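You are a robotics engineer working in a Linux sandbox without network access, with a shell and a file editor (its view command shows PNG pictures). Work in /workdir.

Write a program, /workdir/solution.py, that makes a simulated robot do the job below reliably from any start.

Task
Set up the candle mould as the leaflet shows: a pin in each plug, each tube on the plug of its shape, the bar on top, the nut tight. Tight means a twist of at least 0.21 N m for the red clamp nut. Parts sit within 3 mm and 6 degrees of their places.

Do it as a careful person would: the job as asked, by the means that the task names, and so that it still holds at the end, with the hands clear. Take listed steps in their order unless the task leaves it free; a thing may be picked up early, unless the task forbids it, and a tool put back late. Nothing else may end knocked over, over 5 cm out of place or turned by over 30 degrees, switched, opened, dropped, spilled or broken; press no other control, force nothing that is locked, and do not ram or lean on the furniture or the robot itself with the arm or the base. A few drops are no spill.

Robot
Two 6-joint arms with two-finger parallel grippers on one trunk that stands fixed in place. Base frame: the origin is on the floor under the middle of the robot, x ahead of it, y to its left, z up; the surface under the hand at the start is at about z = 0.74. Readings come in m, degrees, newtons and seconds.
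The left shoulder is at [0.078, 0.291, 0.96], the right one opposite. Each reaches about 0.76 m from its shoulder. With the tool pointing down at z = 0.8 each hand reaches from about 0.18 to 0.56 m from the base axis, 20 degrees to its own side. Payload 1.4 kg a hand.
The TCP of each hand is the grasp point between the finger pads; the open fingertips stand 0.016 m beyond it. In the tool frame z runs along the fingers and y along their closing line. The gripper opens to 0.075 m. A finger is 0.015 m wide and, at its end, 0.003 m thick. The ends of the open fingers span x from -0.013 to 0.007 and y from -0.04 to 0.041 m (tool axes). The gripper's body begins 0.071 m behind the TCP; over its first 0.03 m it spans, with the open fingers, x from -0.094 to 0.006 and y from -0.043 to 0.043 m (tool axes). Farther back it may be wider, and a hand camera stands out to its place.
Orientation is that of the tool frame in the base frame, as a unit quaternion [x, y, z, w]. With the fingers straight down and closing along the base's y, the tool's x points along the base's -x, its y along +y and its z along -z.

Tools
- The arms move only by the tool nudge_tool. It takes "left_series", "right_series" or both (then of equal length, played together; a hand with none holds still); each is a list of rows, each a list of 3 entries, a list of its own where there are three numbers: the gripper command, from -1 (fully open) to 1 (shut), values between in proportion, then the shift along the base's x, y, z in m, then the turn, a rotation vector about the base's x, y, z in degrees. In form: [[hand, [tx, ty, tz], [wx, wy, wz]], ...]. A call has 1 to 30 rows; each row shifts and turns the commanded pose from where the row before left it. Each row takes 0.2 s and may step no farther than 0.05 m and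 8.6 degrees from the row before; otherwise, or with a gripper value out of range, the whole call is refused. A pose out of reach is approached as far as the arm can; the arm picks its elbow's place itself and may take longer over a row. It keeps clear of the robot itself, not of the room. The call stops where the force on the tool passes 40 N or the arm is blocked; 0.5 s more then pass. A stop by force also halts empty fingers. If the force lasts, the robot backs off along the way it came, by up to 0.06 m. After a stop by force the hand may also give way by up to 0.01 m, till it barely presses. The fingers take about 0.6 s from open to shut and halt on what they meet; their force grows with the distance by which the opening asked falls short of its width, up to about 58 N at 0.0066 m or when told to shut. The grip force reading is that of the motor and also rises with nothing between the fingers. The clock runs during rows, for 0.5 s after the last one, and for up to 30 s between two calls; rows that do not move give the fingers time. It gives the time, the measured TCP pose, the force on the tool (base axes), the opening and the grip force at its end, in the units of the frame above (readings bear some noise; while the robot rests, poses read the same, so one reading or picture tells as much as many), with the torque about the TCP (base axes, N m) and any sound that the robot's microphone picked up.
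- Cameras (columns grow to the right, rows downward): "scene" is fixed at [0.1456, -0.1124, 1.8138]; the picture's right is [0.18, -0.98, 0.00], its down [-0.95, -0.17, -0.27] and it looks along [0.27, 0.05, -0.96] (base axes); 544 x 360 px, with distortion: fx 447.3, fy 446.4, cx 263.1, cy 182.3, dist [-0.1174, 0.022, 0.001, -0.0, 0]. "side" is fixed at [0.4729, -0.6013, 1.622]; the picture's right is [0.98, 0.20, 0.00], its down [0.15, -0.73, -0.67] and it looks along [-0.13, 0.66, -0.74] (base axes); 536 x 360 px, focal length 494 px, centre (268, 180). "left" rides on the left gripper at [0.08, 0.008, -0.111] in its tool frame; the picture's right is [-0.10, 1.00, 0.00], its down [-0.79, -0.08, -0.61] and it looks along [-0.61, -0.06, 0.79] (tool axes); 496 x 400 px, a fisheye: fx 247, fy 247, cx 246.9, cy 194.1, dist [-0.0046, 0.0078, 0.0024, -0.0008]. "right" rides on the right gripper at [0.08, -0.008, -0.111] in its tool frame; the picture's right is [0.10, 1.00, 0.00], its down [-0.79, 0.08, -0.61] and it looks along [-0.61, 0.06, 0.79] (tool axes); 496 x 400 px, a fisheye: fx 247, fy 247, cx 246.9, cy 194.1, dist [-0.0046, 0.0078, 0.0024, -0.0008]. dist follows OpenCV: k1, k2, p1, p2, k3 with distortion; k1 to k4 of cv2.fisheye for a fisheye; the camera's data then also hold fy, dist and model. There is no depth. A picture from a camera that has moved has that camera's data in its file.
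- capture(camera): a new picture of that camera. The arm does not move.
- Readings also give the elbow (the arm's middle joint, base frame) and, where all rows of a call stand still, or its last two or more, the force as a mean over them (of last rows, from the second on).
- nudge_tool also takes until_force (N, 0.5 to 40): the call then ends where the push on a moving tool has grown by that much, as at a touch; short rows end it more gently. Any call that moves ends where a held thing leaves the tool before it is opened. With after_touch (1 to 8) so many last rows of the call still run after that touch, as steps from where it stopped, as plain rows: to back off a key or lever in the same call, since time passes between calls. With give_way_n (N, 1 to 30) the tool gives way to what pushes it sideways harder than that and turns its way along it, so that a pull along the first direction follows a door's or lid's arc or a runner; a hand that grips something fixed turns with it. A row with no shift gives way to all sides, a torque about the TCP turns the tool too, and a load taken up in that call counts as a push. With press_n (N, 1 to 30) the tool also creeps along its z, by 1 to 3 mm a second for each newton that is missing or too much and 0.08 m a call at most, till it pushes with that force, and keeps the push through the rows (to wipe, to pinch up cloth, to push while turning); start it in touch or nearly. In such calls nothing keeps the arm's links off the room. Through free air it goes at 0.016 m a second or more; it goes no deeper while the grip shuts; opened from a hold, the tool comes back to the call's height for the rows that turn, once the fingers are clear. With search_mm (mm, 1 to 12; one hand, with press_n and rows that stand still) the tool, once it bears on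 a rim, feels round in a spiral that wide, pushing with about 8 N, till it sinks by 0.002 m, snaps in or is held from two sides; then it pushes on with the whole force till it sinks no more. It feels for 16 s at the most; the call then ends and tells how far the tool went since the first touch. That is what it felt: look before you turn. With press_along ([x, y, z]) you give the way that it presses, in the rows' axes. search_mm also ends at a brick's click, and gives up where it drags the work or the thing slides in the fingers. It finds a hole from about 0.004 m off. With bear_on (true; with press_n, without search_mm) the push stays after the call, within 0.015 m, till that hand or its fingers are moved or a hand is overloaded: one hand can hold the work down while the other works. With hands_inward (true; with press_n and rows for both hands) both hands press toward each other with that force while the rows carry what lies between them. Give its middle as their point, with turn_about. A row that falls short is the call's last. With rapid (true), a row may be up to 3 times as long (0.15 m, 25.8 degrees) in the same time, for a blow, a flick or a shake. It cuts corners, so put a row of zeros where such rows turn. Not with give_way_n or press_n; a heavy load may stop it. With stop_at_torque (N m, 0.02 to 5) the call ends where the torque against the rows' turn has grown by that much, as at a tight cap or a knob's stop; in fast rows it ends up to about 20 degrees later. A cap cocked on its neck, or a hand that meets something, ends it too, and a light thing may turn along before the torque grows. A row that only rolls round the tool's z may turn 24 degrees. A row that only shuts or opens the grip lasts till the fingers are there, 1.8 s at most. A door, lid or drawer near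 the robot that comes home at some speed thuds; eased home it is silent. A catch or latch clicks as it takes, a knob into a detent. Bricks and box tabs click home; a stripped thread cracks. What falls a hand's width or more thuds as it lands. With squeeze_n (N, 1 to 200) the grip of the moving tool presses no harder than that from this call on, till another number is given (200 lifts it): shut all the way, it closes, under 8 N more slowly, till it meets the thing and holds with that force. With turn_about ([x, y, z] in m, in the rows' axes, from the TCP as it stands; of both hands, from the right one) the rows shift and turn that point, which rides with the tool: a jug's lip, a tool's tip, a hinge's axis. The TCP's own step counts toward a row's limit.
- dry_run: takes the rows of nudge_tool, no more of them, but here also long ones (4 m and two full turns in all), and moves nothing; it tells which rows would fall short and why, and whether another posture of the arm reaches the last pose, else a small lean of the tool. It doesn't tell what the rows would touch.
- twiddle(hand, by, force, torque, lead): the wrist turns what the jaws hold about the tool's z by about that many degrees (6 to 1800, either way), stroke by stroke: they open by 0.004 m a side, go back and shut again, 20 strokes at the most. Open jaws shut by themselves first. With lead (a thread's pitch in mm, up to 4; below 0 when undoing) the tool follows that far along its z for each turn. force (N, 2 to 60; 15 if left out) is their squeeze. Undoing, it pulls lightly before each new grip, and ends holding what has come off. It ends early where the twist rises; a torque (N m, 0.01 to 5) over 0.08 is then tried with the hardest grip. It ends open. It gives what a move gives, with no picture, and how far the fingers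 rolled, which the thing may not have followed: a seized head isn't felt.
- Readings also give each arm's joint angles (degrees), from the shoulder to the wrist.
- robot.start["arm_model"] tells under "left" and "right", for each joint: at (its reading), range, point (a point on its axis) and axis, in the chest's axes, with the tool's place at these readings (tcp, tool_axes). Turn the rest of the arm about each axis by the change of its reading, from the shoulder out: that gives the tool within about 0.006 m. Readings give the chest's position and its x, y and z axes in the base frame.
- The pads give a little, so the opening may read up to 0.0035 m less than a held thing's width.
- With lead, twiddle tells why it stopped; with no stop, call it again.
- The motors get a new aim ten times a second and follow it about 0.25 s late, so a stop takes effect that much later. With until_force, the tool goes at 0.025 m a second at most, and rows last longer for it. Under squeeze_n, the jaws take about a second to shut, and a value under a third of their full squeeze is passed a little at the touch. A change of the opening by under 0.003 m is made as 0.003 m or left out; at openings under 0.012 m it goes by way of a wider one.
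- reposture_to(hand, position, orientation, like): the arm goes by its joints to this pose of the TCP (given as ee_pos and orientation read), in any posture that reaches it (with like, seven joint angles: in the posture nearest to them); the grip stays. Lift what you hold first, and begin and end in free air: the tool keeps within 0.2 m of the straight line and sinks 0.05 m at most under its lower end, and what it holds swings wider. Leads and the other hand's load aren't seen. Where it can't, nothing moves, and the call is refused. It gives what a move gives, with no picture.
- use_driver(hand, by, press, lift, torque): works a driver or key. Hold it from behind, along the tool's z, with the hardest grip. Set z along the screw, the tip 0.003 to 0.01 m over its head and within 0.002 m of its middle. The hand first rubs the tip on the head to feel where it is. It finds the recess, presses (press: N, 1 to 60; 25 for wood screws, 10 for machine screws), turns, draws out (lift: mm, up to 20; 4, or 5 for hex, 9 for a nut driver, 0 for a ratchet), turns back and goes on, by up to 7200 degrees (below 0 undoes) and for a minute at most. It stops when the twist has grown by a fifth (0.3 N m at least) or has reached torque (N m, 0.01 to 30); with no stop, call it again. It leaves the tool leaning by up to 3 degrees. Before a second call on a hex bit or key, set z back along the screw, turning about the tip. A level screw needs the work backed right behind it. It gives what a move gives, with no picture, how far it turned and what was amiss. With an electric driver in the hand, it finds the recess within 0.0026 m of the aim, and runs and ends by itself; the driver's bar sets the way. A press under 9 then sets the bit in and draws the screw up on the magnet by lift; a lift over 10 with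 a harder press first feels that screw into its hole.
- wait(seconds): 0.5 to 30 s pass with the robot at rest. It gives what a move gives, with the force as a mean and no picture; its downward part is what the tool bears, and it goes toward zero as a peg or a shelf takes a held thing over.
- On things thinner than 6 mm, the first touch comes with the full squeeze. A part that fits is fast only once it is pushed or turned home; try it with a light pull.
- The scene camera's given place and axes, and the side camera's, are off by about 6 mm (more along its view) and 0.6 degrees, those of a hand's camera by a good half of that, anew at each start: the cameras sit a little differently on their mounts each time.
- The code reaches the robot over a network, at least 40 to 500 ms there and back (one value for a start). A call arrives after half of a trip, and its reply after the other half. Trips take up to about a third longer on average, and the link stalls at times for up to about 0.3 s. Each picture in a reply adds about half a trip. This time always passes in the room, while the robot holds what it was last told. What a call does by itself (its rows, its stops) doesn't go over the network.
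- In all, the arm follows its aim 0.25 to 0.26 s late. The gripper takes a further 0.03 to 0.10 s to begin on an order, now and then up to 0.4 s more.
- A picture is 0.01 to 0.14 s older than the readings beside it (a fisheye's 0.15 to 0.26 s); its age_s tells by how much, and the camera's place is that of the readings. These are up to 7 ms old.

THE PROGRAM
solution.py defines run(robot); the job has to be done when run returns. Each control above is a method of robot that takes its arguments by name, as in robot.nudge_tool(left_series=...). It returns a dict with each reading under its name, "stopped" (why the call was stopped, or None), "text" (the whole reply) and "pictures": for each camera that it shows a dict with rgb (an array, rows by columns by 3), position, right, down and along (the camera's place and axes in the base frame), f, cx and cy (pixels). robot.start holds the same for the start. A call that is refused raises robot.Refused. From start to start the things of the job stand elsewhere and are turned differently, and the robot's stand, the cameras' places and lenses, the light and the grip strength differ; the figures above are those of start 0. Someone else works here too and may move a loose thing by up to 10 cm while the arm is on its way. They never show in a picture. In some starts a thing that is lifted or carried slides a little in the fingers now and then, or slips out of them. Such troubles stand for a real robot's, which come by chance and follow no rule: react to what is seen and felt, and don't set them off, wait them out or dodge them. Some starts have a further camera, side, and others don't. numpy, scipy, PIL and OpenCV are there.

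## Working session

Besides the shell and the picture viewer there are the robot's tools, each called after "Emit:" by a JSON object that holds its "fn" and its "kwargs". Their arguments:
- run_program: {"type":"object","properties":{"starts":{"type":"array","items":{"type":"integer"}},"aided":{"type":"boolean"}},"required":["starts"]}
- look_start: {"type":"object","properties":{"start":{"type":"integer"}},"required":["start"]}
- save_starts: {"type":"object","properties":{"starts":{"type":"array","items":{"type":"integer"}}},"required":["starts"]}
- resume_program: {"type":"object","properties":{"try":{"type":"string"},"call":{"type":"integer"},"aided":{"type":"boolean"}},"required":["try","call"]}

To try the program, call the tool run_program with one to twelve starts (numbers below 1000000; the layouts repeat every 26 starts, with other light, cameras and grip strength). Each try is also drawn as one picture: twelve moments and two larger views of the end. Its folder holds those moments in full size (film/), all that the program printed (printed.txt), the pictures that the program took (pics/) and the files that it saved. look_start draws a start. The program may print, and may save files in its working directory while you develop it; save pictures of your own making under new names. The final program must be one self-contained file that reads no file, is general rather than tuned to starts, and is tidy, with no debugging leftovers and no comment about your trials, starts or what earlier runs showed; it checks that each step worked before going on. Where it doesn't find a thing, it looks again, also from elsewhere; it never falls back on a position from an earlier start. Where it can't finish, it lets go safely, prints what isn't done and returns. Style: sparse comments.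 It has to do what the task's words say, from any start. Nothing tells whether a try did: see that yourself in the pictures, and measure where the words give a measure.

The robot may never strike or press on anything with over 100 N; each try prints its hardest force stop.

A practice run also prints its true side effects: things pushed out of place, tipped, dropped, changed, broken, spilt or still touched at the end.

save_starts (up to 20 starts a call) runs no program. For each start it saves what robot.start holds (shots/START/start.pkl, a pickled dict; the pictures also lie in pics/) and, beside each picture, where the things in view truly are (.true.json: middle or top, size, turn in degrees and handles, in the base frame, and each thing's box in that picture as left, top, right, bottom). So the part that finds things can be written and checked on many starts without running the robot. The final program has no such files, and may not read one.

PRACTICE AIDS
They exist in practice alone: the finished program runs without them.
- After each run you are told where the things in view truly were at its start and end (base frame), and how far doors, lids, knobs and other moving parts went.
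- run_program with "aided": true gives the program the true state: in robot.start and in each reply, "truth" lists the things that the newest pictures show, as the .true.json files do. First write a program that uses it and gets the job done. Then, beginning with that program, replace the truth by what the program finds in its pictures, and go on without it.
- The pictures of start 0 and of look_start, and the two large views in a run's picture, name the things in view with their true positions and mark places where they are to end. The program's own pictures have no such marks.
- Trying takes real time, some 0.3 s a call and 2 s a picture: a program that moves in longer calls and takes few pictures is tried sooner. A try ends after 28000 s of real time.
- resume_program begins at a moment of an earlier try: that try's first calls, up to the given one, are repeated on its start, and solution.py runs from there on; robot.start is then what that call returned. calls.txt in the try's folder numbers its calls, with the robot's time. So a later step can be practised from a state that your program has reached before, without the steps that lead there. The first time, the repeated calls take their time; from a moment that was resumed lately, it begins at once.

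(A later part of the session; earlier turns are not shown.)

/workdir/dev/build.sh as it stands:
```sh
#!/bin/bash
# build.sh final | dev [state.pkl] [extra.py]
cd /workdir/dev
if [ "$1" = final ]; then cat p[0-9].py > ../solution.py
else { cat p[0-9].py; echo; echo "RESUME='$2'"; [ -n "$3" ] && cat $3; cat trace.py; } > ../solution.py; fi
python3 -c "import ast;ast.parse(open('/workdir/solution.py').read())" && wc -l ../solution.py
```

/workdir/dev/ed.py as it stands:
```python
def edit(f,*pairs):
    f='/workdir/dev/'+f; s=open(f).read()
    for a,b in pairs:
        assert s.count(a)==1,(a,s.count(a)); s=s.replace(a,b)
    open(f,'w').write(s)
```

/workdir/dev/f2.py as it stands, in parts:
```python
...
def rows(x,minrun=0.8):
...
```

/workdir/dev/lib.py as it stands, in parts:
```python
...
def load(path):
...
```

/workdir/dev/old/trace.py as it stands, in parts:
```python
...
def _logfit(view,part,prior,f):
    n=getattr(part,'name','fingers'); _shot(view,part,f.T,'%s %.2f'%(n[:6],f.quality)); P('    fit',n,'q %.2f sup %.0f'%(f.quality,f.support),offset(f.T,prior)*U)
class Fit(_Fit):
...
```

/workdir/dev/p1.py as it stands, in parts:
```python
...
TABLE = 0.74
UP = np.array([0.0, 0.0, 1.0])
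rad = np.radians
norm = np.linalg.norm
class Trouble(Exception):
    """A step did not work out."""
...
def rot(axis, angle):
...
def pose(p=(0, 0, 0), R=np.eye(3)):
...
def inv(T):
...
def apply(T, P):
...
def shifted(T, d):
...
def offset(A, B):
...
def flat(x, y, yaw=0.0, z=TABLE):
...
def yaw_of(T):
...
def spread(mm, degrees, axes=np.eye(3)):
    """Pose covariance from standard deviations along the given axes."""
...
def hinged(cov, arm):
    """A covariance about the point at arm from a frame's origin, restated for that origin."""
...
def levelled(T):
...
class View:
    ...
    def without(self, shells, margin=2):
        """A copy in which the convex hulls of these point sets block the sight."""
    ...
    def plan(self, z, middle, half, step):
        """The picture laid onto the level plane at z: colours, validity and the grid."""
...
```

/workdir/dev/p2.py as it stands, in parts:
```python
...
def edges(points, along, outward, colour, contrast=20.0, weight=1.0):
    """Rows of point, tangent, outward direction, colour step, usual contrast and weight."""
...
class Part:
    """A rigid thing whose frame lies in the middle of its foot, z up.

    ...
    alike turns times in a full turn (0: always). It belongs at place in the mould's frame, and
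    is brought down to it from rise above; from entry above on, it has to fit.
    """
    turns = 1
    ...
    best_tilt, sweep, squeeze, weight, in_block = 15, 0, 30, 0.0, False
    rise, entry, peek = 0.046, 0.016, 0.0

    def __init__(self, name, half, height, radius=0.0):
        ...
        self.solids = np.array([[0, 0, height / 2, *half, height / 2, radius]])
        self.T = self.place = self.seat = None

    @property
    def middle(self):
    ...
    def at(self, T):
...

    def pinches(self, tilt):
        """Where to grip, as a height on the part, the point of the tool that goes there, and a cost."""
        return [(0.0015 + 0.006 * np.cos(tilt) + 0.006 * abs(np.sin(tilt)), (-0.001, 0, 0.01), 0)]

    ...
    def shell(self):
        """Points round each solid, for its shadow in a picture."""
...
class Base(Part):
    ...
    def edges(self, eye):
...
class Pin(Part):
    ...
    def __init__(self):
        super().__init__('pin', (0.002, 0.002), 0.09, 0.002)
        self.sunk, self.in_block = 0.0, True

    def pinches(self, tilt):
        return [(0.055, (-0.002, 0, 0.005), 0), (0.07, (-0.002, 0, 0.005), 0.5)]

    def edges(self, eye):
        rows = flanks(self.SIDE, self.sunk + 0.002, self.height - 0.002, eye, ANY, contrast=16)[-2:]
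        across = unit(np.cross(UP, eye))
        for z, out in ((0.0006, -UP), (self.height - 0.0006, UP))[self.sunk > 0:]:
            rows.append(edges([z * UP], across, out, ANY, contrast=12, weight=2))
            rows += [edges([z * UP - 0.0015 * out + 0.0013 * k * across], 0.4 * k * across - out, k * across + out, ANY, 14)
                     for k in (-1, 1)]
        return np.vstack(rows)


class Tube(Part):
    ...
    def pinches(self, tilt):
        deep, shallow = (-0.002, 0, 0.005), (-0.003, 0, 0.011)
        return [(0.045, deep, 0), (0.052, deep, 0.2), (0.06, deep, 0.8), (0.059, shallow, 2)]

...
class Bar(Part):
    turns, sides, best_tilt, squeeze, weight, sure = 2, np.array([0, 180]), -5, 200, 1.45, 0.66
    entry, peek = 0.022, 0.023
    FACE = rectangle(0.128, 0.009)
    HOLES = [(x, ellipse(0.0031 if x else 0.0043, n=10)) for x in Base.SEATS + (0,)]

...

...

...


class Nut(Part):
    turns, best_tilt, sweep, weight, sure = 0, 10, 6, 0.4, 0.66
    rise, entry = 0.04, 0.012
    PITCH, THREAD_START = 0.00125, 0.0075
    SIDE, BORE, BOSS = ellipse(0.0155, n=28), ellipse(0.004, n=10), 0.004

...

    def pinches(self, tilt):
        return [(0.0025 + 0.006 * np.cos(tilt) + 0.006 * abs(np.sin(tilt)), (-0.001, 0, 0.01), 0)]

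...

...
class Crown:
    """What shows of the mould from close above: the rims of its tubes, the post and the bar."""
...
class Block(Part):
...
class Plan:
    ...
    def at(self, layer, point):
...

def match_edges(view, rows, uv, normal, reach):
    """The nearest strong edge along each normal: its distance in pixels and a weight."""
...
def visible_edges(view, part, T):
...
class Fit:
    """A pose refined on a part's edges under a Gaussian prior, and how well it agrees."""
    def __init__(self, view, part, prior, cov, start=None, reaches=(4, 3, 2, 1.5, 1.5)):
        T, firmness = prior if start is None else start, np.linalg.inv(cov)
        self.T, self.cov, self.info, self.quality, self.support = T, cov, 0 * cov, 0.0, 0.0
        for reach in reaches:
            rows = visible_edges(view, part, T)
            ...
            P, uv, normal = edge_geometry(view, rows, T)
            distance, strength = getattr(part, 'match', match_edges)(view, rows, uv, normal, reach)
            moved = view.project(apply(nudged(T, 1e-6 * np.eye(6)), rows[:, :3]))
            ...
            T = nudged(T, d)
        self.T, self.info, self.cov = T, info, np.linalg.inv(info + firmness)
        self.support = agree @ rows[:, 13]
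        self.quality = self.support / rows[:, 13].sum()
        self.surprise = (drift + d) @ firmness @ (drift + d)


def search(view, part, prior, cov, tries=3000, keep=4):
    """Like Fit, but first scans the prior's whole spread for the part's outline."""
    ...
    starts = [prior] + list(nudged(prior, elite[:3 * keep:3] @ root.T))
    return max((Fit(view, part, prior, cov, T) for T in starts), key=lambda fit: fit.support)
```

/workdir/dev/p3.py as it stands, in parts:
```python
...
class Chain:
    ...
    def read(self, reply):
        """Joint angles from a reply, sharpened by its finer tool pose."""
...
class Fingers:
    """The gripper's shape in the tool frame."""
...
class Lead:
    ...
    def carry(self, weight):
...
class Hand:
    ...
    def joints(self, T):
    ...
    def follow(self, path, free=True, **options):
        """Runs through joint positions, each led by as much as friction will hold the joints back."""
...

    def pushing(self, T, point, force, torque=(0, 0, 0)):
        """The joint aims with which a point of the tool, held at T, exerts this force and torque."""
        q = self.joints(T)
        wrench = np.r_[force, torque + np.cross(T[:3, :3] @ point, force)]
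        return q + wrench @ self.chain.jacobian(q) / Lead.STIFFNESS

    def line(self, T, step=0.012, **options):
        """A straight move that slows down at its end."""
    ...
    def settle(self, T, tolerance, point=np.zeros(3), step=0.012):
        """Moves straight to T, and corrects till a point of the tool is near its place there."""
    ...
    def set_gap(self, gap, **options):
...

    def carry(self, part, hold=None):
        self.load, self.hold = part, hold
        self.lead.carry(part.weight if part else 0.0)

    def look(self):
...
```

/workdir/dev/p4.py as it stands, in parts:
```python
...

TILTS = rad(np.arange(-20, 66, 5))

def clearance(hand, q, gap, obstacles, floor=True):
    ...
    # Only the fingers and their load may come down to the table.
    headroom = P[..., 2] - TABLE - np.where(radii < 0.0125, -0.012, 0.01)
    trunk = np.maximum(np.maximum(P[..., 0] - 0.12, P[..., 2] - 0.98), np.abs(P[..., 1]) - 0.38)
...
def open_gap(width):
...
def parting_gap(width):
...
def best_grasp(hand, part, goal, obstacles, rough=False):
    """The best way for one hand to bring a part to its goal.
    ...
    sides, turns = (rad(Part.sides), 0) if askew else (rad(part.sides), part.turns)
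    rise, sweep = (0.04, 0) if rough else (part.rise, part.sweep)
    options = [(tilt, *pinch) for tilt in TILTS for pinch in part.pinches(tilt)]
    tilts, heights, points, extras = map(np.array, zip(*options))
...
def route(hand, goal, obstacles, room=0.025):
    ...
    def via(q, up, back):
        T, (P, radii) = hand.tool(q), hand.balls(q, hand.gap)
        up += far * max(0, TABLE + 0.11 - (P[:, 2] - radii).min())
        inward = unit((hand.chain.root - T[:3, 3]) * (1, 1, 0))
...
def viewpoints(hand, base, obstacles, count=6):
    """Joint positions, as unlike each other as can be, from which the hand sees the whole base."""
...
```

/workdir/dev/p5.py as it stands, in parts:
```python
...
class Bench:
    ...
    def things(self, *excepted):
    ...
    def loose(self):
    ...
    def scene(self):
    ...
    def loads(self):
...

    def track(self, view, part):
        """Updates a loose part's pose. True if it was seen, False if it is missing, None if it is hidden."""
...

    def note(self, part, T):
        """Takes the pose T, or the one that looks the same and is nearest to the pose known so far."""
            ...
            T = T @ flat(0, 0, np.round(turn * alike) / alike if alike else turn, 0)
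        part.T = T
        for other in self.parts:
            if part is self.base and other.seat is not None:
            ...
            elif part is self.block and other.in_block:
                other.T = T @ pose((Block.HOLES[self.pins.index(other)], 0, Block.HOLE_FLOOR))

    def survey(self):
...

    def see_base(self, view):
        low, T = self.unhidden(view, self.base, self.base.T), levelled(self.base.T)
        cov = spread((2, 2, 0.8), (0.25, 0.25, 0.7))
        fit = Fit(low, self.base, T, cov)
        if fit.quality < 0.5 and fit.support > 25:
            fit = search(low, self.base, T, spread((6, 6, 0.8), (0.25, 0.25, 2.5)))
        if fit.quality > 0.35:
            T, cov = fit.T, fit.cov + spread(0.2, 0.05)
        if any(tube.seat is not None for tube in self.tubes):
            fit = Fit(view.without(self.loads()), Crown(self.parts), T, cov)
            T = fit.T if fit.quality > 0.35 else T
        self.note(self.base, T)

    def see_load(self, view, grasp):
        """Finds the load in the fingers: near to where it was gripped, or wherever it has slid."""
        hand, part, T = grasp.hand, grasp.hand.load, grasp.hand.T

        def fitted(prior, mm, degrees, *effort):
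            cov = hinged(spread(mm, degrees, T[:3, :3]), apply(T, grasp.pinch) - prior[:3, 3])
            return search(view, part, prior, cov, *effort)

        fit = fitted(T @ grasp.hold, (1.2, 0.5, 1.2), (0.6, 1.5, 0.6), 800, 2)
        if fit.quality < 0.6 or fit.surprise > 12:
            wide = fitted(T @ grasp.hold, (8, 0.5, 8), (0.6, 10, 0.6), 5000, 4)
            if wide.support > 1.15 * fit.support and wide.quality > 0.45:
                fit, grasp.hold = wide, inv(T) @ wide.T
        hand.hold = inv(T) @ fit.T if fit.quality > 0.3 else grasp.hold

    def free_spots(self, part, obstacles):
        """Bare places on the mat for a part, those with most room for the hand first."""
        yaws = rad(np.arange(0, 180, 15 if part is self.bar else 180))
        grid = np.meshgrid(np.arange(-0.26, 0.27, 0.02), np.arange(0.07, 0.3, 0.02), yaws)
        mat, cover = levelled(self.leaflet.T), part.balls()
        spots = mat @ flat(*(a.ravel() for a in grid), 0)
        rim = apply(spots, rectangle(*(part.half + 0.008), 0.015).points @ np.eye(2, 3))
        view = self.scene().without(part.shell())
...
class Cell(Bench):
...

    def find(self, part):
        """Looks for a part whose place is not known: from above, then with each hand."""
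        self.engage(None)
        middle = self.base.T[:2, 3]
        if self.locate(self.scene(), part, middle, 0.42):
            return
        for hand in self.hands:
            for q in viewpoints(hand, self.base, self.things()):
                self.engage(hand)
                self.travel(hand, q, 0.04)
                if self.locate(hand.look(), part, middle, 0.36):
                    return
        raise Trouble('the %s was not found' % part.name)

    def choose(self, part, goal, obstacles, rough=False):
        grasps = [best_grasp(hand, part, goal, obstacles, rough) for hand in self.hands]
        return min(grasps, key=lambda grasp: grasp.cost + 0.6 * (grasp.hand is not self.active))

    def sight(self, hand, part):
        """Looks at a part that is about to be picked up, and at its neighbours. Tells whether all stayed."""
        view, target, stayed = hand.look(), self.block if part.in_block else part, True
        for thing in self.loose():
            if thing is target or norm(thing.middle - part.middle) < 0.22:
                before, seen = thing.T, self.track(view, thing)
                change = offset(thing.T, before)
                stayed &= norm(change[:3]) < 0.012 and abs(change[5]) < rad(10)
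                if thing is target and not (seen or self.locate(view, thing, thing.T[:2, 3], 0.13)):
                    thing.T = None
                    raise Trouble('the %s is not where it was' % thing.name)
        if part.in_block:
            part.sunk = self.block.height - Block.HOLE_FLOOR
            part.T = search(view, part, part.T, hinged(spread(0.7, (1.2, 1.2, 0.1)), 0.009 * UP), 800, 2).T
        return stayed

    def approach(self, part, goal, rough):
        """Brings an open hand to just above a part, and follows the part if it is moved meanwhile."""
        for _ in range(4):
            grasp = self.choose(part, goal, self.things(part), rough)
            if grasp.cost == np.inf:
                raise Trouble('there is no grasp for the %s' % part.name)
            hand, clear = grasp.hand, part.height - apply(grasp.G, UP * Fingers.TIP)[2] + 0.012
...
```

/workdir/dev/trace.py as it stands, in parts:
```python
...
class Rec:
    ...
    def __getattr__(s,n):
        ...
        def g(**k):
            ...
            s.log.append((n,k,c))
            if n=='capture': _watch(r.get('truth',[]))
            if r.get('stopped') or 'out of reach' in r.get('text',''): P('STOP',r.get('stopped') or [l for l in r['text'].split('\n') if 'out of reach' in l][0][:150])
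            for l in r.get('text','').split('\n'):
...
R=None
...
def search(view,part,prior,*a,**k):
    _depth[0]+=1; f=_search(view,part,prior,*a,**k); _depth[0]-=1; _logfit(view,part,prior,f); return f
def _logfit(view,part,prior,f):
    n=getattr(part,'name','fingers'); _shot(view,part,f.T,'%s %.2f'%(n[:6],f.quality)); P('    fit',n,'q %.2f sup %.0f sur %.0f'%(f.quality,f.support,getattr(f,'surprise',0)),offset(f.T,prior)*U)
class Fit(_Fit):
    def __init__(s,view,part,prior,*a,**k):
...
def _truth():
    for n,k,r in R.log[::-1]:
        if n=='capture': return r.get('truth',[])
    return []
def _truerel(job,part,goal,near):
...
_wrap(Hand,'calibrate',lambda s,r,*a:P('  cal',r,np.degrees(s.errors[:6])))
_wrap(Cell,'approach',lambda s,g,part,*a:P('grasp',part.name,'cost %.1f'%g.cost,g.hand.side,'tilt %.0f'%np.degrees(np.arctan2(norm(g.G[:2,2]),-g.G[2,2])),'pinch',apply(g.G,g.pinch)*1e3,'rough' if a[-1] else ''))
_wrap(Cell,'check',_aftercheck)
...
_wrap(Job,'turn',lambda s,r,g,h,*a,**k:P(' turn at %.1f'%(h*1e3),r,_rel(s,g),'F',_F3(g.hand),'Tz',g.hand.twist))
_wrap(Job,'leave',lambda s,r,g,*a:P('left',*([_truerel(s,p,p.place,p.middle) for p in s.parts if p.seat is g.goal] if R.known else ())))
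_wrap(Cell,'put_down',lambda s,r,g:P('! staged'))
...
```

```bash
cd /workdir/dev; cp p*.py old/ 2>/dev/null; python3 - <<'E'
from ed import edit
edit('p2.py',
("""    is brought down to it from rise above; from entry above on, it has to fit.
""","""    is brought down to it from rise above; from entry above on, it has to fit to within leeway.
"""),
("rise, entry, peek = 0.046, 0.016, 0.0\n","rise, entry, leeway, peek = 0.046, 0.016, 0.002, 0.0\n"),
("self.T = self.place = self.seat = None\n","self.T = self.place = self.seat = None\n        self.lost = True\n"),
("""    def pinches(self, tilt):
        \"\"\"Where to grip""","""    def play(self):
        \"\"\"The covariance of its pose when it sits in its place.\"\"\"
        return spread(1, (0.5, 0.5, 2))

    def pinches(self, tilt):
        \"\"\"Where to grip"""),
("""        self.sunk, self.in_block = 0.0, True

    def pinches(self, tilt):
""","""        self.sunk, self.in_block = 0.0, True

    @property
    def askew(self):
        \"\"\"How far its top stands off the middle of its plug.\"\"\"
        return norm(apply(inv(self.place) @ self.seat, UP * self.height)[:2])

    def play(self):
        return hinged(spread(0.3, (2, 2, 0.1)), UP * 0.009)

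    def pinches(self, tilt):
        if self.seat is not None:
            return [(0.083, (-0.001, 0, 0.01), 0)]
"""),
("    entry, peek = 0.022, 0.023\n","    entry, leeway, peek = 0.022, 0.001, 0.023\n"),
("    rise, entry = 0.04, 0.012\n","    rise, entry, leeway = 0.04, 0.012, 0.001\n"),
("        return [(0.0025 + 0.006 * np.cos(tilt) + 0.006 * abs(np.sin(tilt)), (-0.001, 0, 0.01), 0)]",
 "        above = 0.0025 if self.seat is None else 0.0045\n        return [(above + 0.006 * np.cos(tilt) + 0.006 * abs(np.sin(tilt)), (-0.001, 0, 0.01), 0)]"),
("(0.06, deep, 0.8), (0.059, shallow, 2)]","(0.06, deep, 0.8), (0.059, shallow, 2), (0.063, shallow, 4)]"),
("self.quality, self.support = T, cov, 0 * cov, 0.0, 0.0\n","self.quality, self.support = T, cov, 0 * cov, 0.0, 0.0\n"),
("        self.T, self.cov, self.info, self.quality, self.support = T, cov, 0 * cov, 0.0, 0.0\n","        self.T, self.cov, self.quality, self.support, self.merit = T, cov, 0.0, 0.0, -np.inf\n"),
("getattr(part, 'match', match_edges)(view","match_edges(view"),
("        self.T, self.info, self.cov = T, info, np.linalg.inv(info + firmness)\n","        self.T, self.cov = T, np.linalg.inv(info + firmness)\n"),
("        self.surprise = (drift + d) @ firmness @ (drift + d)\n","        self.merit = self.support - 0.45 * rows[:, 13].sum() - 0.1 * (drift + d) @ firmness @ (drift + d)\n"),
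("""    return max((Fit(view, part, prior, cov, T) for T in starts), key=lambda fit: fit.support)
""","""    return max((Fit(view, part, prior, cov, T) for T in starts), key=lambda fit: fit.support)


def scan(view, part, prior, cov, rises):
    \"\"\"A search at the prior, or higher up by one of the rises where that fits clearly better.\"\"\"
    usual = search(view, part, prior, cov, 600, 2)
    other = max((search(view, part, shifted(prior, UP * rise), cov, 300, 1) for rise in rises), key=lambda fit: fit.merit)
    return other if other.merit > usual.merit + 1 + 0.04 * usual.support else usual
"""),
)
edit('p4.py',
("TILTS = rad(np.arange(-20, 66, 5))","TILTS = rad(np.r_[-20:56:5, 57.5:66:2.5])"),
("np.where(radii < 0.0125, -0.012, 0.01)","np.where(radii < 0.0125, -0.012, 0.007)"),
("    rise, sweep = (0.04, 0) if rough else (part.rise, part.sweep)\n","    turns = turns if part.seat is None else 1\n    rise, sweep = (0.04, 0) if rough else (part.rise, part.sweep)\n"),
("TABLE + 0.11 - (P","TABLE + 0.14 - (P"),
)
E
python3 - <<'E'
s=open('/workdir/dev/p5.py').read()
a=s.index("    def track(self, view, part):"); b=s.index("    def note(self, part, T):")
s=s[:a]+'''    def track(self, view, part, least=0.55):
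        """Updates a loose part's pose. True if it was seen, False if it is missing, None if it is hidden."""
        T = levelled(part.T)
        own = self.unhidden(view, part, T)
        share = len(visible_edges(own, part, T)) / len(part.edges(apply(inv(T), view.eye)))
        if share < least:
            return None
        fit = search(own, part, T, spread((3, 3, 1), (0.3, 0.3, 4)), 600, 2)
        if fit.quality < 0.5 and self.locate(view, part, T[:2, 3], 0.13):
            return True
        if fit.quality > 0.4:
            self.note(part, fit.T)
            return True
        return False if share > 0.55 else None

'''+s[b:]
s=s.replace("""        part.T = T
        for other""","""        part.T, part.lost = T, False
        for other""").replace("""                other.T = T @ pose((Block.HOLES[self.pins.index(other)], 0, Block.HOLE_FLOOR))
""","""                other.T, other.lost = T @ pose((Block.HOLES[self.pins.index(other)], 0, Block.HOLE_FLOOR)), False
""")
a=s.index("    def see_base(self, view):"); b=s.index("    def free_spots(")
s=s[:a]+'''    def see_base(self, view):
        low, T = self.unhidden(view, self.base, self.base.T), levelled(self.base.T)
        cov = spread((2, 2, 0.8), (0.25, 0.25, 0.7))
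        fit = Fit(low, self.base, T, cov)
        if fit.quality < 0.5 and fit.support > 25:
            fit = search(low, self.base, T, spread((6, 6, 0.8), (0.25, 0.25, 2.5)))
        if fit.quality > 0.35:
            T, cov = fit.T, fit.cov + spread(0.2, 0.05)
        if any(tube.seat is not None for tube in self.tubes):
            fit = Fit(view.without(self.loads() + list(self.nut.shell())), Crown(self.parts), T, cov)
            T = fit.T if fit.quality > 0.35 else T
        self.note(self.base, T)

    def see_seated(self, view, part, rises=(0.0,)):
        """Refines the pose of a part on the mould; tells whether it was seen there."""
        fit = scan(view, part, part.T, part.doubt, rises)
        if fit.quality > 0.35:
            part.T, part.seat, part.doubt = fit.T, inv(self.base.T) @ fit.T, fit.cov + part.play() / 50
        return fit.quality > 0.35

    def see_load(self, view, grasp):
        """Finds the load in the fingers: near to where it was gripped, or wherever it has slid."""
        hand, part, T = grasp.hand, grasp.hand.load, grasp.hand.T
        prior = T @ grasp.hold
        arm = apply(T, grasp.pinch) - prior[:3, 3]
        fit = scan(view, part, prior, hinged(spread((1.2, 0.5, 1.2), (0.6, 1.5, 0.6), T[:3, :3]), arm),
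                   -np.arange(0.004, 0.031, 0.003))
        if fit.quality < 0.5 and not isinstance(part, Pin):
            wide = search(view, part, prior, hinged(spread((8, 0.5, 8), (0.6, 10, 0.6), T[:3, :3]), arm), 5000)
            fit = wide if wide.merit > fit.merit + 5 else fit
        hand.hold = inv(T) @ fit.T if fit.quality > 0.3 else grasp.hold
        if fit.quality > 0.45 and norm(offset(hand.hold, grasp.hold) * (1, 1, 1, 0.06, 0.06, 0.06)) > 0.005:
            grasp.hold = hand.hold

'''+s[b:]
a=s.index("    def find(self, part):")
s=s[:a]+'''    def find(self, part):
        """Looks for a lost part: with the hand at work, from above, then from all round with each hand."""
        if self.active is not None and part.T is not None and self.locate(self.active.look(), part, part.T[:2, 3], 0.13):
            return
        self.engage(None)
        middle = self.base.T[:2, 3]
        if self.locate(self.scene(), part, middle, 0.42):
            return
        for hand in self.hands:
            for q in viewpoints(hand, self.base, self.things()):
                self.engage(hand)
                self.travel(hand, q, 0.04)
                if self.locate(hand.look(), part, middle, 0.36):
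                    return
        raise Trouble('the %s was not found' % part.name)

    def choose(self, part, goal, obstacles, rough=False):
        grasps = [best_grasp(hand, part, goal, obstacles, rough) for hand in self.hands]
        return min(grasps, key=lambda grasp: grasp.cost + 0.6 * (grasp.hand is not self.active))

    def sight(self, hand, part, around=0.22):
        """Looks at a part that is about to be gripped, and at its neighbours. Tells whether all stayed."""
        view, target, stayed = hand.look(), self.block if part.in_block else part, True
        if part.seat is not None:
            self.see_base(view)
            for other in self.pins if part in self.pins else [part]:
                self.see_seated(view, other)
            return True
        for thing in self.loose():
            if thing is target or norm(thing.middle - part.middle) < around:
                before, seen = thing.T, self.track(view, thing, 0.15 if thing is target else 0.55)
                change = offset(thing.T, before)
                stayed &= norm(change[:3]) < 0.012 and abs(change[5]) < rad(10)
                if thing is target and seen is False:
                    thing.lost = True
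                    raise Trouble('the %s is not where it was' % thing.name)
        if part.in_block:
            part.sunk = self.block.height - Block.HOLE_FLOOR
            part.T = search(view, part, part.T, hinged(spread((1, 1, 0.7), (1.6, 1.6, 0.1)), 0.009 * UP), 800, 2).T
        return stayed

    def approach(self, part, goal, rough=False):
        """Brings an open hand to just above a part, and follows the part if it is moved meanwhile."""
        for _ in range(4):
            grasp = self.choose(part, goal, self.things(part), rough)
            if grasp.cost == np.inf:
                raise Trouble('there is no grasp for the %s' % part.name)
            hand, clear = grasp.hand, part.height - apply(grasp.G, UP * Fingers.TIP)[2] + 0.012
            grasp.goal = inv(self.base.T) @ grasp.goal
            self.engage(hand)
            hand.set_gap(open_gap(grasp.width))
            self.travel(hand, hand.joints(shifted(part.T @ grasp.G, UP * max(clear + 0.015, 0.05))))
            if self.sight(hand, part):
                hand.settle(shifted(part.T @ grasp.G, UP * clear), 0.004)
                if self.sight(hand, part):
                    hand.settle(shifted(part.T @ grasp.G, UP * clear), 0.002, grasp.pinch)
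                    return grasp
        raise Trouble('the %s does not stay put' % part.name)

    def seize(self, part, grasp):
        """Comes down round a part, makes sure that it is still there, and grips it."""
        hand = grasp.hand
        hand.settle(part.T @ grasp.G, 0.0012, grasp.pinch, 0.008)
        stayed = self.sight(hand, part, 0)
        miss = apply(inv(hand.T) @ part.T @ grasp.G, grasp.pinch) - grasp.pinch
        if not stayed or norm(miss) > 0.006:
            raise Trouble('the %s is not between the fingers' % part.name)
        hand.set_gap(0, squeeze_n=part.squeeze)
        if not self.grips(hand, part) or hand.gap > grasp.width + 0.004:
            raise Trouble('the fingers missed the %s' % part.name)
        hand.hold = grasp.hold = pose(miss * (1, 0, 1)) @ grasp.hold

    def pick(self, part, goal, rough=False):
        grasp = self.approach(part, goal, rough)
        hand = grasp.hand
        self.seize(part, grasp)
        self.grasp, grasp.origin, part.in_block, part.sunk = grasp, part.T, False, 0.0
        hand.carry(part)
        hand.line(shifted(hand.T, 0.03 * part.T[:3, 2]), 0.006, free=False)
        if self.grips(hand, part):
            hand.line(shifted(hand.T, 0.02 * UP))
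        self.check(grasp, load=not isinstance(part, Pin), base=False)
        return grasp

    @staticmethod
    def grips(hand, part):
        return hand.gap > max(2 * part.half.min() - 0.006, 0.0008)

    def check(self, grasp, load=True, base=True):
        hand = grasp.hand
        if not self.grips(hand, hand.load):
            raise Trouble('the %s slipped out of the fingers' % hand.load.name)
        view = hand.look() if load or base else None
        if load:
            self.see_load(view, grasp)
        if base:
            self.see_base(view)

    def over(self, grasp, height, aside=(0, 0), yaw=0.0):
        """The tool's pose that holds its load at a height above the goal."""
        return self.base.T @ shifted(grasp.goal, (*aside, height)) @ flat(0, 0, yaw, 0) @ inv(grasp.hand.hold)

    def remaining(self, grasp):
        """The load's shift and turn from its goal, in the mould's axes."""
        return offset(inv(self.base.T) @ grasp.hand.T @ grasp.hand.hold, grasp.goal)

    def aim(self, grasp, height, tolerance, aside=(0, 0)):
        grasp.hand.settle(self.over(grasp, height, aside), tolerance, grasp.hand.hold[:3, 3], 0.008)

    def push(self, grasp, height, aside=(0, 0)):
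        """Lowers the load toward a height; the soft arm presses lightly on whatever is in the way."""
        grasp.hand.line(self.over(grasp, height, aside), 0.003, free=False)
        return self.remaining(grasp)[2]

    def release(self, part, grasp):
        hand = grasp.hand
        part.T, self.grasp = hand.T @ hand.hold, None
        hand.carry(None)
        hand.follow([hand.links], free=False)
        hand.set_gap(parting_gap(grasp.width))
        hand.line(shifted(hand.T, UP * max(0.05, part.middle[2] + part.height / 2 + 0.04 - hand.T[2, 3])), 0.008)

    def put_down(self, grasp):
        hand, part = grasp.hand, grasp.hand.load
        self.travel(hand, hand.joints(self.over(grasp, 0.045)))
        self.check(grasp, base=False)
        self.aim(grasp, 0.022, 0.002)
        self.push(grasp, -0.006)
        self.release(part, grasp)
        part.T = levelled(part.T)
        part.lost = self.track(hand.look(), part) is False

    def put_back(self, grasp):
        grasp.goal = inv(self.base.T) @ grasp.origin
        self.put_down(grasp)

    def move_aside(self, part, obstacles, cost):
        """Moves a part to a spot from which it can be set in place at less than this cost."""
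        self.engage(None)
        plans = []
        for spot in self.free_spots(part, obstacles):
            onward = self.choose(part.at(spot), self.base.T @ part.place, obstacles).cost
            if onward < min(cost - 2, self.AWKWARD) and len(plans) < 4:
                plans.append((onward + self.choose(part, spot, self.things(part), True).cost, spot))
        total, spot = min(plans, key=lambda plan: plan[0], default=(np.inf, None))
        if total < np.inf and total < 2 * cost:
            self.put_down(self.pick(part, spot, True))


# ---------------------------------------------------------------- the job

class Job(Cell):
    STROKE, TIGHT = rad(15) * Nut.sweep, 0.4

    def prepare(self):
        for hand in self.hands:
            self.park(hand)
        self.survey()
        for hand in self.hands:
            if not hand.calibrated:
                self.calibrate(hand)
        for part in self.tubes + [self.block, self.bar, self.nut]:
            if part.lost:
                self.find(part)
        pins = sorted(self.pins, key=lambda pin: pin.T[0, 3])
        for pin, x in zip(pins, sorted(Base.SEATS, key=lambda x: -x * self.base.T[0, 0])):
            pin.place = pose((x, 0, Base.PLUG_TOP - Base.HOLE_DEPTH))
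        self.order = pins + [self.tubes[k] for k in (1, 2, 0, 3)] + [self.bar, self.nut]

    def in_the_way(self, part):
        """What will stand round a part when its turn comes."""
        before = self.order[:self.order.index(part)]
        return [other.at(self.base.T @ other.place) for other in before] + self.things(part, *before)

    def review(self):
        """Follows things that were moved, and moves parts aside that would be hard to get at in their turn."""
        view = self.scene()
        for part in self.loose():
            self.track(view, part)
        for part in self.loose():
            if part.lost:
                self.find(part)
        for part in self.loose():
            if part.place is not None:
                obstacles = self.in_the_way(part)
                cost = self.choose(part, self.base.T @ part.place, obstacles).cost
                if cost > self.AWKWARD:
                    self.move_aside(part, obstacles, cost)

    def fetch(self, part):
        """Brings a part to above its place."""
        if self.grasp is not None and self.grasp.hand.load is not part:
            self.put_down(self.grasp)
        if self.grasp is None:
            self.review()
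            self.pick(part, self.base.T @ part.place)
        grasp = self.grasp
        self.travel(grasp.hand, grasp.hand.joints(self.over(grasp, part.rise, (0, part.peek))))
        self.check(grasp)
        return grasp

    def turn(self, grasp, height, angles, press=0.0, aside=(0, 0), **options):
        """Turns what the hand holds through these angles about its axis, pressing down with that force."""
        hand = grasp.hand
        path = [hand.pushing(self.over(grasp, height, aside, yaw), hand.hold[:3, 3], -press * UP) for yaw in angles]
        return hand.follow(path + path[-1:], free=False, **options)

    def wiggle(self, grasp):
        height = self.remaining(grasp)[2]
        self.turn(grasp, height, rad(3) * np.sin(np.linspace(0, 2 * np.pi, 15)[1:]), 2)
        return self.remaining(grasp)[2]

    def offers(self, grasp, count):
        """Lowers the load again and again at points round its goal, and yields how high it stays each time."""
        part = grasp.hand.load
        for k in range(count):
            aside = part.leeway * np.sqrt(k / 6) * np.array([np.cos(2.4 * k), np.sin(2.4 * k)])
            self.aim(grasp, part.entry + 0.01, 0.003)
            if part.peek:
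                self.aim(grasp, part.entry + 0.009, 0.003, (0, part.peek))
            self.check(grasp, load=not isinstance(part, Pin))
            self.aim(grasp, part.entry + 0.004, 0.001, aside)
            yield self.push(grasp, part.entry - 0.009, aside)

    def insert(self, grasp, count, wiggle=True):
        part = grasp.hand.load
        through = part.entry - 0.005 - 0.002 * (part is self.bar)
        if not any(height < through or (wiggle and self.wiggle(grasp) < through) for height in self.offers(grasp, count)):
            return False
        for _ in range(3):
            if self.push(grasp, max(self.remaining(grasp)[2] - 0.012, -0.005)) < 0.0015:
                break
        return self.remaining(grasp)[2] < 0.005

    def leave(self, part, grasp, height=0.0):
        """Lets go of a part on the mould, and makes sure that it sits at this height above its place."""
        self.release(part, grasp)
        part.place, part.seat, part.doubt = grasp.goal, shifted(grasp.goal, UP * height), part.play()
        for _ in range(2):
            view = grasp.hand.look()
            self.see_base(view)
            if self.see_seated(view, part, np.arange(0.006, 0.022, 0.003)):
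                break
            grasp.hand.line(shifted(grasp.hand.T, (-0.02, 0, 0.02)))
        else:
            part.seat, part.lost = None, True
            raise Trouble('the %s is not on the mould' % part.name)
        if part.seat[2, 3] > part.place[2, 3] + height + 0.004:
            raise Trouble('the %s sits too high' % part.name)

    def set_pin(self, pin):
        grasp = self.fetch(pin)
        if not self.insert(grasp, 7, wiggle=False):
            raise Trouble('the pin does not go in')
        pin.sunk = Base.HOLE_DEPTH
        self.leave(pin, grasp)

    def set_tube(self, tube):
        grasp = self.fetch(tube)
        if not self.insert(grasp, 7):
            raise Trouble('the %s does not go on' % tube.name)
        self.base.covered[self.tubes.index(tube)] = True
        self.leave(tube, grasp)
        tube.seat = tube.place

    def straighten_pins(self):
        """The pins have play in their plugs; upright, their tips meet the holes in the bar."""
        pins = sorted(self.pins, key=lambda pin: pin.place[0, 3])
        for pin in pins:
            pin.sunk, pin.doubt = self.tubes[0].height - 0.004, pin.play()
        for pin in pins:
            for _ in range(3):
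                grasp = self.approach(pin, self.base.T @ pin.place)
                if pin.askew < 0.0015:
                    break
                self.seize(pin, grasp)
                grasp.hand.settle(self.over(grasp, 0), 0.0006, grasp.pinch)
                self.release(pin, grasp)
                pin.seat, pin.doubt = pin.place, pin.play()
                self.note(self.base, self.base.T)

    def set_bar(self, bar):
        if self.grasp is None:
            self.straighten_pins()
        grasp = self.fetch(bar)
        if not self.insert(grasp, 8):
            self.aim(grasp, bar.rise, 0.005)
            self.put_back(grasp)
            raise Trouble('the bar does not go on')
        self.leave(bar, grasp)
        bar.seat = bar.place

    def start_nut(self, nut):
        grasp, stroke = self.fetch(nut), np.linspace(0, -self.STROKE, 14)
        for height in self.offers(grasp, 12):
            if height < 0.0105:
                self.turn(grasp, height, stroke, 3)
                self.turn(grasp, self.remaining(grasp)[2], stroke[-1:], -3)
                if self.remaining(grasp)[2] < height + 0.003:
                    self.turn(grasp, self.remaining(grasp)[2], stroke[-1:])
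                    return self.leave(nut, grasp, Nut.THREAD_START)
                grasp.hand.line(shifted(grasp.hand.T, 0.012 * UP))
        raise Trouble('the nut does not take the thread')

    def screw(self, grasp, height, idle):
        """One stroke on the gripped nut, in small steps once it resists. Tells whether it is tight."""
        hand = grasp.hand
        if self.turn(grasp, height, np.linspace(0, -self.STROKE, 14), stop_at_torque=0.25) and hand.twist < 0.2:
            idle.append(hand.twist)
            return False
        hand.set_gap(0, squeeze_n=200)
        for angle in np.arange(self.remaining(grasp)[5], -self.STROKE, -rad(4)):
            self.turn(grasp, height, (angle - rad(2), angle - rad(4)))
            if hand.twist - np.median(idle) > self.TIGHT:
                return True
        return False

    def tighten(self, nut):
        grasp = self.approach(nut, self.base.T @ nut.place)
        hand, idle = grasp.hand, [0.08]
        hand.hold, height = grasp.hold, min(nut.seat[2, 3] - nut.place[2, 3], Nut.THREAD_START)
        self.aim(grasp, height, 0.0012)
        for _ in range(36):
            hand.set_gap(0, squeeze_n=nut.squeeze)
            if not self.grips(hand, nut):
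                raise Trouble('the fingers missed the nut')
            if self.screw(grasp, height, idle):
                return self.leave(nut, grasp)
            height = max(height - Nut.PITCH * self.STROKE / (2 * np.pi), 0)
            nut.seat = shifted(nut.place, UP * height)
            hand.set_gap(parting_gap(grasp.width))
            self.turn(grasp, height, np.linspace(-self.STROKE, 0, 14))
        raise Trouble('the nut does not get tight')

    def recover(self):
        """Notes a part that has left the fingers, and lifts the hand clear."""
        hand = self.active
        if hand is None:
            return
        part = hand.load
        if part is not None:
            hand.set_gap(0)
            if not self.grips(hand, part):
                part.T, part.lost, self.grasp = levelled(hand.T @ hand.hold), True, None
                hand.carry(None)
        elif hand.grip > 0.9:
            hand.set_gap(hand.gap + 0.014)
        hand.line(shifted(hand.T, UP * max(0.03, TABLE + 0.2 - hand.T[2, 3])), 0.008, free=False)

    def steps(self):
        yield self.prepare,
        for part in self.order[:4]:
            yield self.set_pin, part
        for part in self.order[4:8]:
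            yield self.set_tube, part
        yield self.set_bar, self.bar
        yield self.start_nut, self.nut
        yield self.tighten, self.nut
        yield self.engage, None
'''
open('/workdir/dev/p5.py','w').write(s)
from ed import edit
edit('p3.py',("""    def carry(self, part, hold=None):
        self.load, self.hold = part, hold
""","""    def carry(self, part):
        self.load = part
"""),
("""    def pushing(self, T, point, force, torque=(0, 0, 0)):
        \"\"\"The joint aims with which a point of the tool, held at T, exerts this force and torque.\"\"\"
        q = self.joints(T)
        wrench = np.r_[force, torque + np.cross(T[:3, :3] @ point, force)]
""","""    def pushing(self, T, point, force):
        \"\"\"The joint aims with which a point of the tool, held at T, exerts this force.\"\"\"
        q = self.joints(T)
        wrench = np.r_[force, np.cross(T[:3, :3] @ point, force)]
"""))
E
grep -n "base.T = " p5.py
```

```text
92:        base.T = fit.T
94:        base.T = levelled(fit.T)
```

```bash
cd /workdir/dev; python3 - <<'E'
from ed import edit
edit('p2.py',
("""    other = max((search(view, part, shifted(prior, UP * rise), cov, 300, 1) for rise in rises), key=lambda fit: fit.merit)
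""","""    other = max((search(view, part, shifted(prior, UP * rise), cov, 300, 1) for rise in rises),
                key=lambda fit: fit.merit, default=usual)
"""))
edit('p5.py',
("rises=(0.0,)):","rises=()):"),
("        self.base.covered[self.tubes.index(tube)] = True\n",""),
("""    def see_base(self, view):
""","""    def see_base(self, view):
        self.base.covered = [tube.seat is not None for tube in self.tubes]
"""),
("        if any(tube.seat is not None for tube in self.tubes):\n","        if any(self.base.covered):\n"),
("self.grasp, grasp.origin, part.in_block, part.sunk = grasp, part.T, False, 0.0\n","self.grasp, grasp.origin = grasp, part.T\n        part.in_block, part.seat, part.sunk = False, None, 0.0\n"),
)
edit('trace.py',
("            if n=='capture': _watch(r.get('truth',[]))\n","            _watch(r.get('truth',[]))\n"),
("            if r.get('stopped') or 'out of reach'","            if 'left the tool' in str(r.get('stopped')): P('! slip',[(t['name'][:9],t['centre'],t['tilt']) for t in r.get('truth',[]) for h in s.job.hands if h.load and h.load.name.split()[0] in t['name'] and norm(h.T[:2,3]-t['centre'][:2])<.09],'hand',s.job.active.T[:3,3]*1e3)\n            if r.get('stopped') or 'out of reach'"),
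("'q %.2f sup %.0f sur %.0f'%(f.quality,f.support,getattr(f,'surprise',0))","'q %.2f sup %.0f'%(f.quality,f.support)"),
("class Fit(_Fit):","""_scan=scan
def scan(view,part,prior,*a,**k):
    _depth[0]+=1; f=_scan(view,part,prior,*a,**k); _depth[0]-=1; _logfit(view,part,prior,f); return f
class Fit(_Fit):"""),
("    _depth[0]+=1; f=_search(view,part,prior,*a,**k); _depth[0]-=1; _logfit(view,part,prior,f); return f\n","    _depth[0]+=1; f=_search(view,part,prior,*a,**k); _depth[0]-=1\n    if not _depth[0]: _logfit(view,part,prior,f)\n    return f\n"),
("        if n=='capture': return r.get('truth',[])\n","        if 'truth' in r: return r['truth']\n"),
("'rough' if a[-1] else ''))","'rough' if a[1:] and a[1] else ''))"),
("_wrap(Job,'leave',lambda s,r,g,*a:P('left',*([_truerel(s,p,p.place,p.middle) for p in s.parts if p.seat is g.goal] if R.known else ())))",
 """_wrap(Job,'leave',lambda s,r,p,*a:P('left',offset(p.seat,p.place)*U,*([_truerel(s,p,p.place,p.middle)] if R.known else ())))
def _pins(s):
    o=[]
    for p in sorted(s.pins,key=lambda p:p.place[0,3]):
        t=_truerel(s,p,p.place,p.middle) if R.known else None
        o.append('%s'%((apply(p.seat,UP*.09)-apply(p.place,UP*.09))[:2]*1e3)+(' t%s/%d'%((2*t[0][:2]).round(),t[2]) if t else ''))
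    return ' | '.join(o)
_wrap(Cell,'sight',lambda s,r,h,p,*a:P(' pins',_pins(s)) if p in s.pins and p.seat is not None else 0)
_wrap(Job,'straighten_pins',lambda s,r:P('! straight',_pins(s)))"""),
)
E
./build.sh dev /workdir/runs/020_start0/state9.pkl; python3 - <<'E'
import pickle
print(pickle.load(open('/workdir/runs/020_start0/state9.pkl','rb'))['n'])
E
```

```text
1899 ../solution.py
244
```

```bash
cd /workdir/dev; cat > x_old.py <<'E'
Part.lost=False
_sp=Job.straighten_pins
def straighten_pins(s):
    for p in s.pins:
        if not hasattr(p,'doubt'): p.place=p.seat=pose(p.place[:3,3],rot(2,yaw_of(p.seat)))
    s.note(s.base,s.base.T); _sp(s)
Job.straighten_pins=straighten_pins
E
./build.sh dev /workdir/runs/020_start0/state9.pkl x_old.py
```

```text
1906 ../solution.py
```

Emit:
{"fn": "resume_program", "kwargs": {"try": "020_start0", "call": 244, "aided": true}}

```text
start 0: the program ran to its end; ended at 1483 s after 378 calls; force stops 0; side effects: none; picture: runs/021_start0/film.png
truly, at the start (base frame, m): wick pin middle [0.395, -0.145, 0.793], turned -57.0 degrees; wick pin middle [0.425, -0.126, 0.793], turned -57.0 degrees; wick pin middle [0.455, -0.106, 0.793], turned -57.0 degrees; wick pin middle [0.485, -0.087, 0.793], turned -57.0 degrees; round mould tube middle [0.568, 0.186, 0.775], turned 140.0 degrees; square mould tube middle [0.353, 0.316, 0.775], turned 22.0 degrees; oval mould tube middle [0.565, 0.085, 0.775], turned -101.0 degrees; hexagonal mould tube middle [0.517, 0.406, 0.775], turned 115.0 degrees; wick bar middle [0.331, 0.132, 0.745], turned 83.0 degrees; red clamp nut middle [0.558, -0.028, 0.747], turned -121.0 degrees; indigo ring tile middle [0.349, -0.415, 0.754], turned -82.0 degrees; orange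 ring tile middle [0.349, -0.327, 0.754], turned -82.0 degrees; magenta ring tile middle [0.423, -0.415, 0.754], turned -98.0 degrees; candle mould base middle [0.48, 0.145, 0.796], turned -90.0 degrees; yellow ring tile middle [0.423, -0.327, 0.754], turned -98.0 degrees; green ring tile middle [0.349, -0.239, 0.754], turned -98.0 degrees
truly, at the end (base frame, m): wick pin middle [0.479, 0.044, 0.805], turned -40.0 degrees; wick pin middle [0.48, 0.1, 0.805], turned -66.0 degrees; wick pin middle [0.48, 0.189, 0.805], turned -30.0 degrees; wick pin middle [0.481, 0.244, 0.805], turned -32.0 degrees; round mould tube middle [0.48, 0.244, 0.795], turned 67.0 degrees; square mould tube middle [0.48, 0.189, 0.795], turned -89.0 degrees; oval mould tube middle [0.48, 0.1, 0.795], turned -90.0 degrees; hexagonal mould tube middle [0.48, 0.045, 0.795], turned 30.0 degrees; wick bar middle [0.48, 0.144, 0.835], turned 90.0 degrees; red clamp nut middle [0.48, 0.145, 0.847], turned 169.0 degrees; indigo ring tile middle [0.349, -0.415, 0.754], turned -82.0 degrees; orange ring tile middle [0.349, -0.327, 0.754], turned -82.0 degrees; magenta ring tile middle [0.423, -0.415, 0.754], turned -98.0 degrees; yellow ring tile middle [0.423, -0.327, 0.754], turned -98.0 degrees; vermilion ring tile middle [0.497, -0.415, 0.754], turned -94.0 degrees; green ring tile middle [0.349, -0.239, 0.754], turned -98.0 degrees
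[364 794s] ! straight [1.2 2.3] t[0. 2.]/1 | [0.3 2.2] t[0. 2.]/1 | [0.3 0.9] t[2. 2.]/2 | [-0.9 -1. ] t[0. 2.]/1
[591 1412s] ! slip [] hand [466.  151.4 861.2]
[602 1438s] ! slip [] hand [465.1 152.2 860.4]
[622 1482s] DONE pin 1.4/0/2 pin 1.0/0/1 pin 0.2/0/1 pin 1.4/0/2 squ 0.2/1/0 ova 1.0/0/0 rou 1.0/0/0 hex 0.2/0/0 bar 1.0/0/0 nut 0.3/0/0
```

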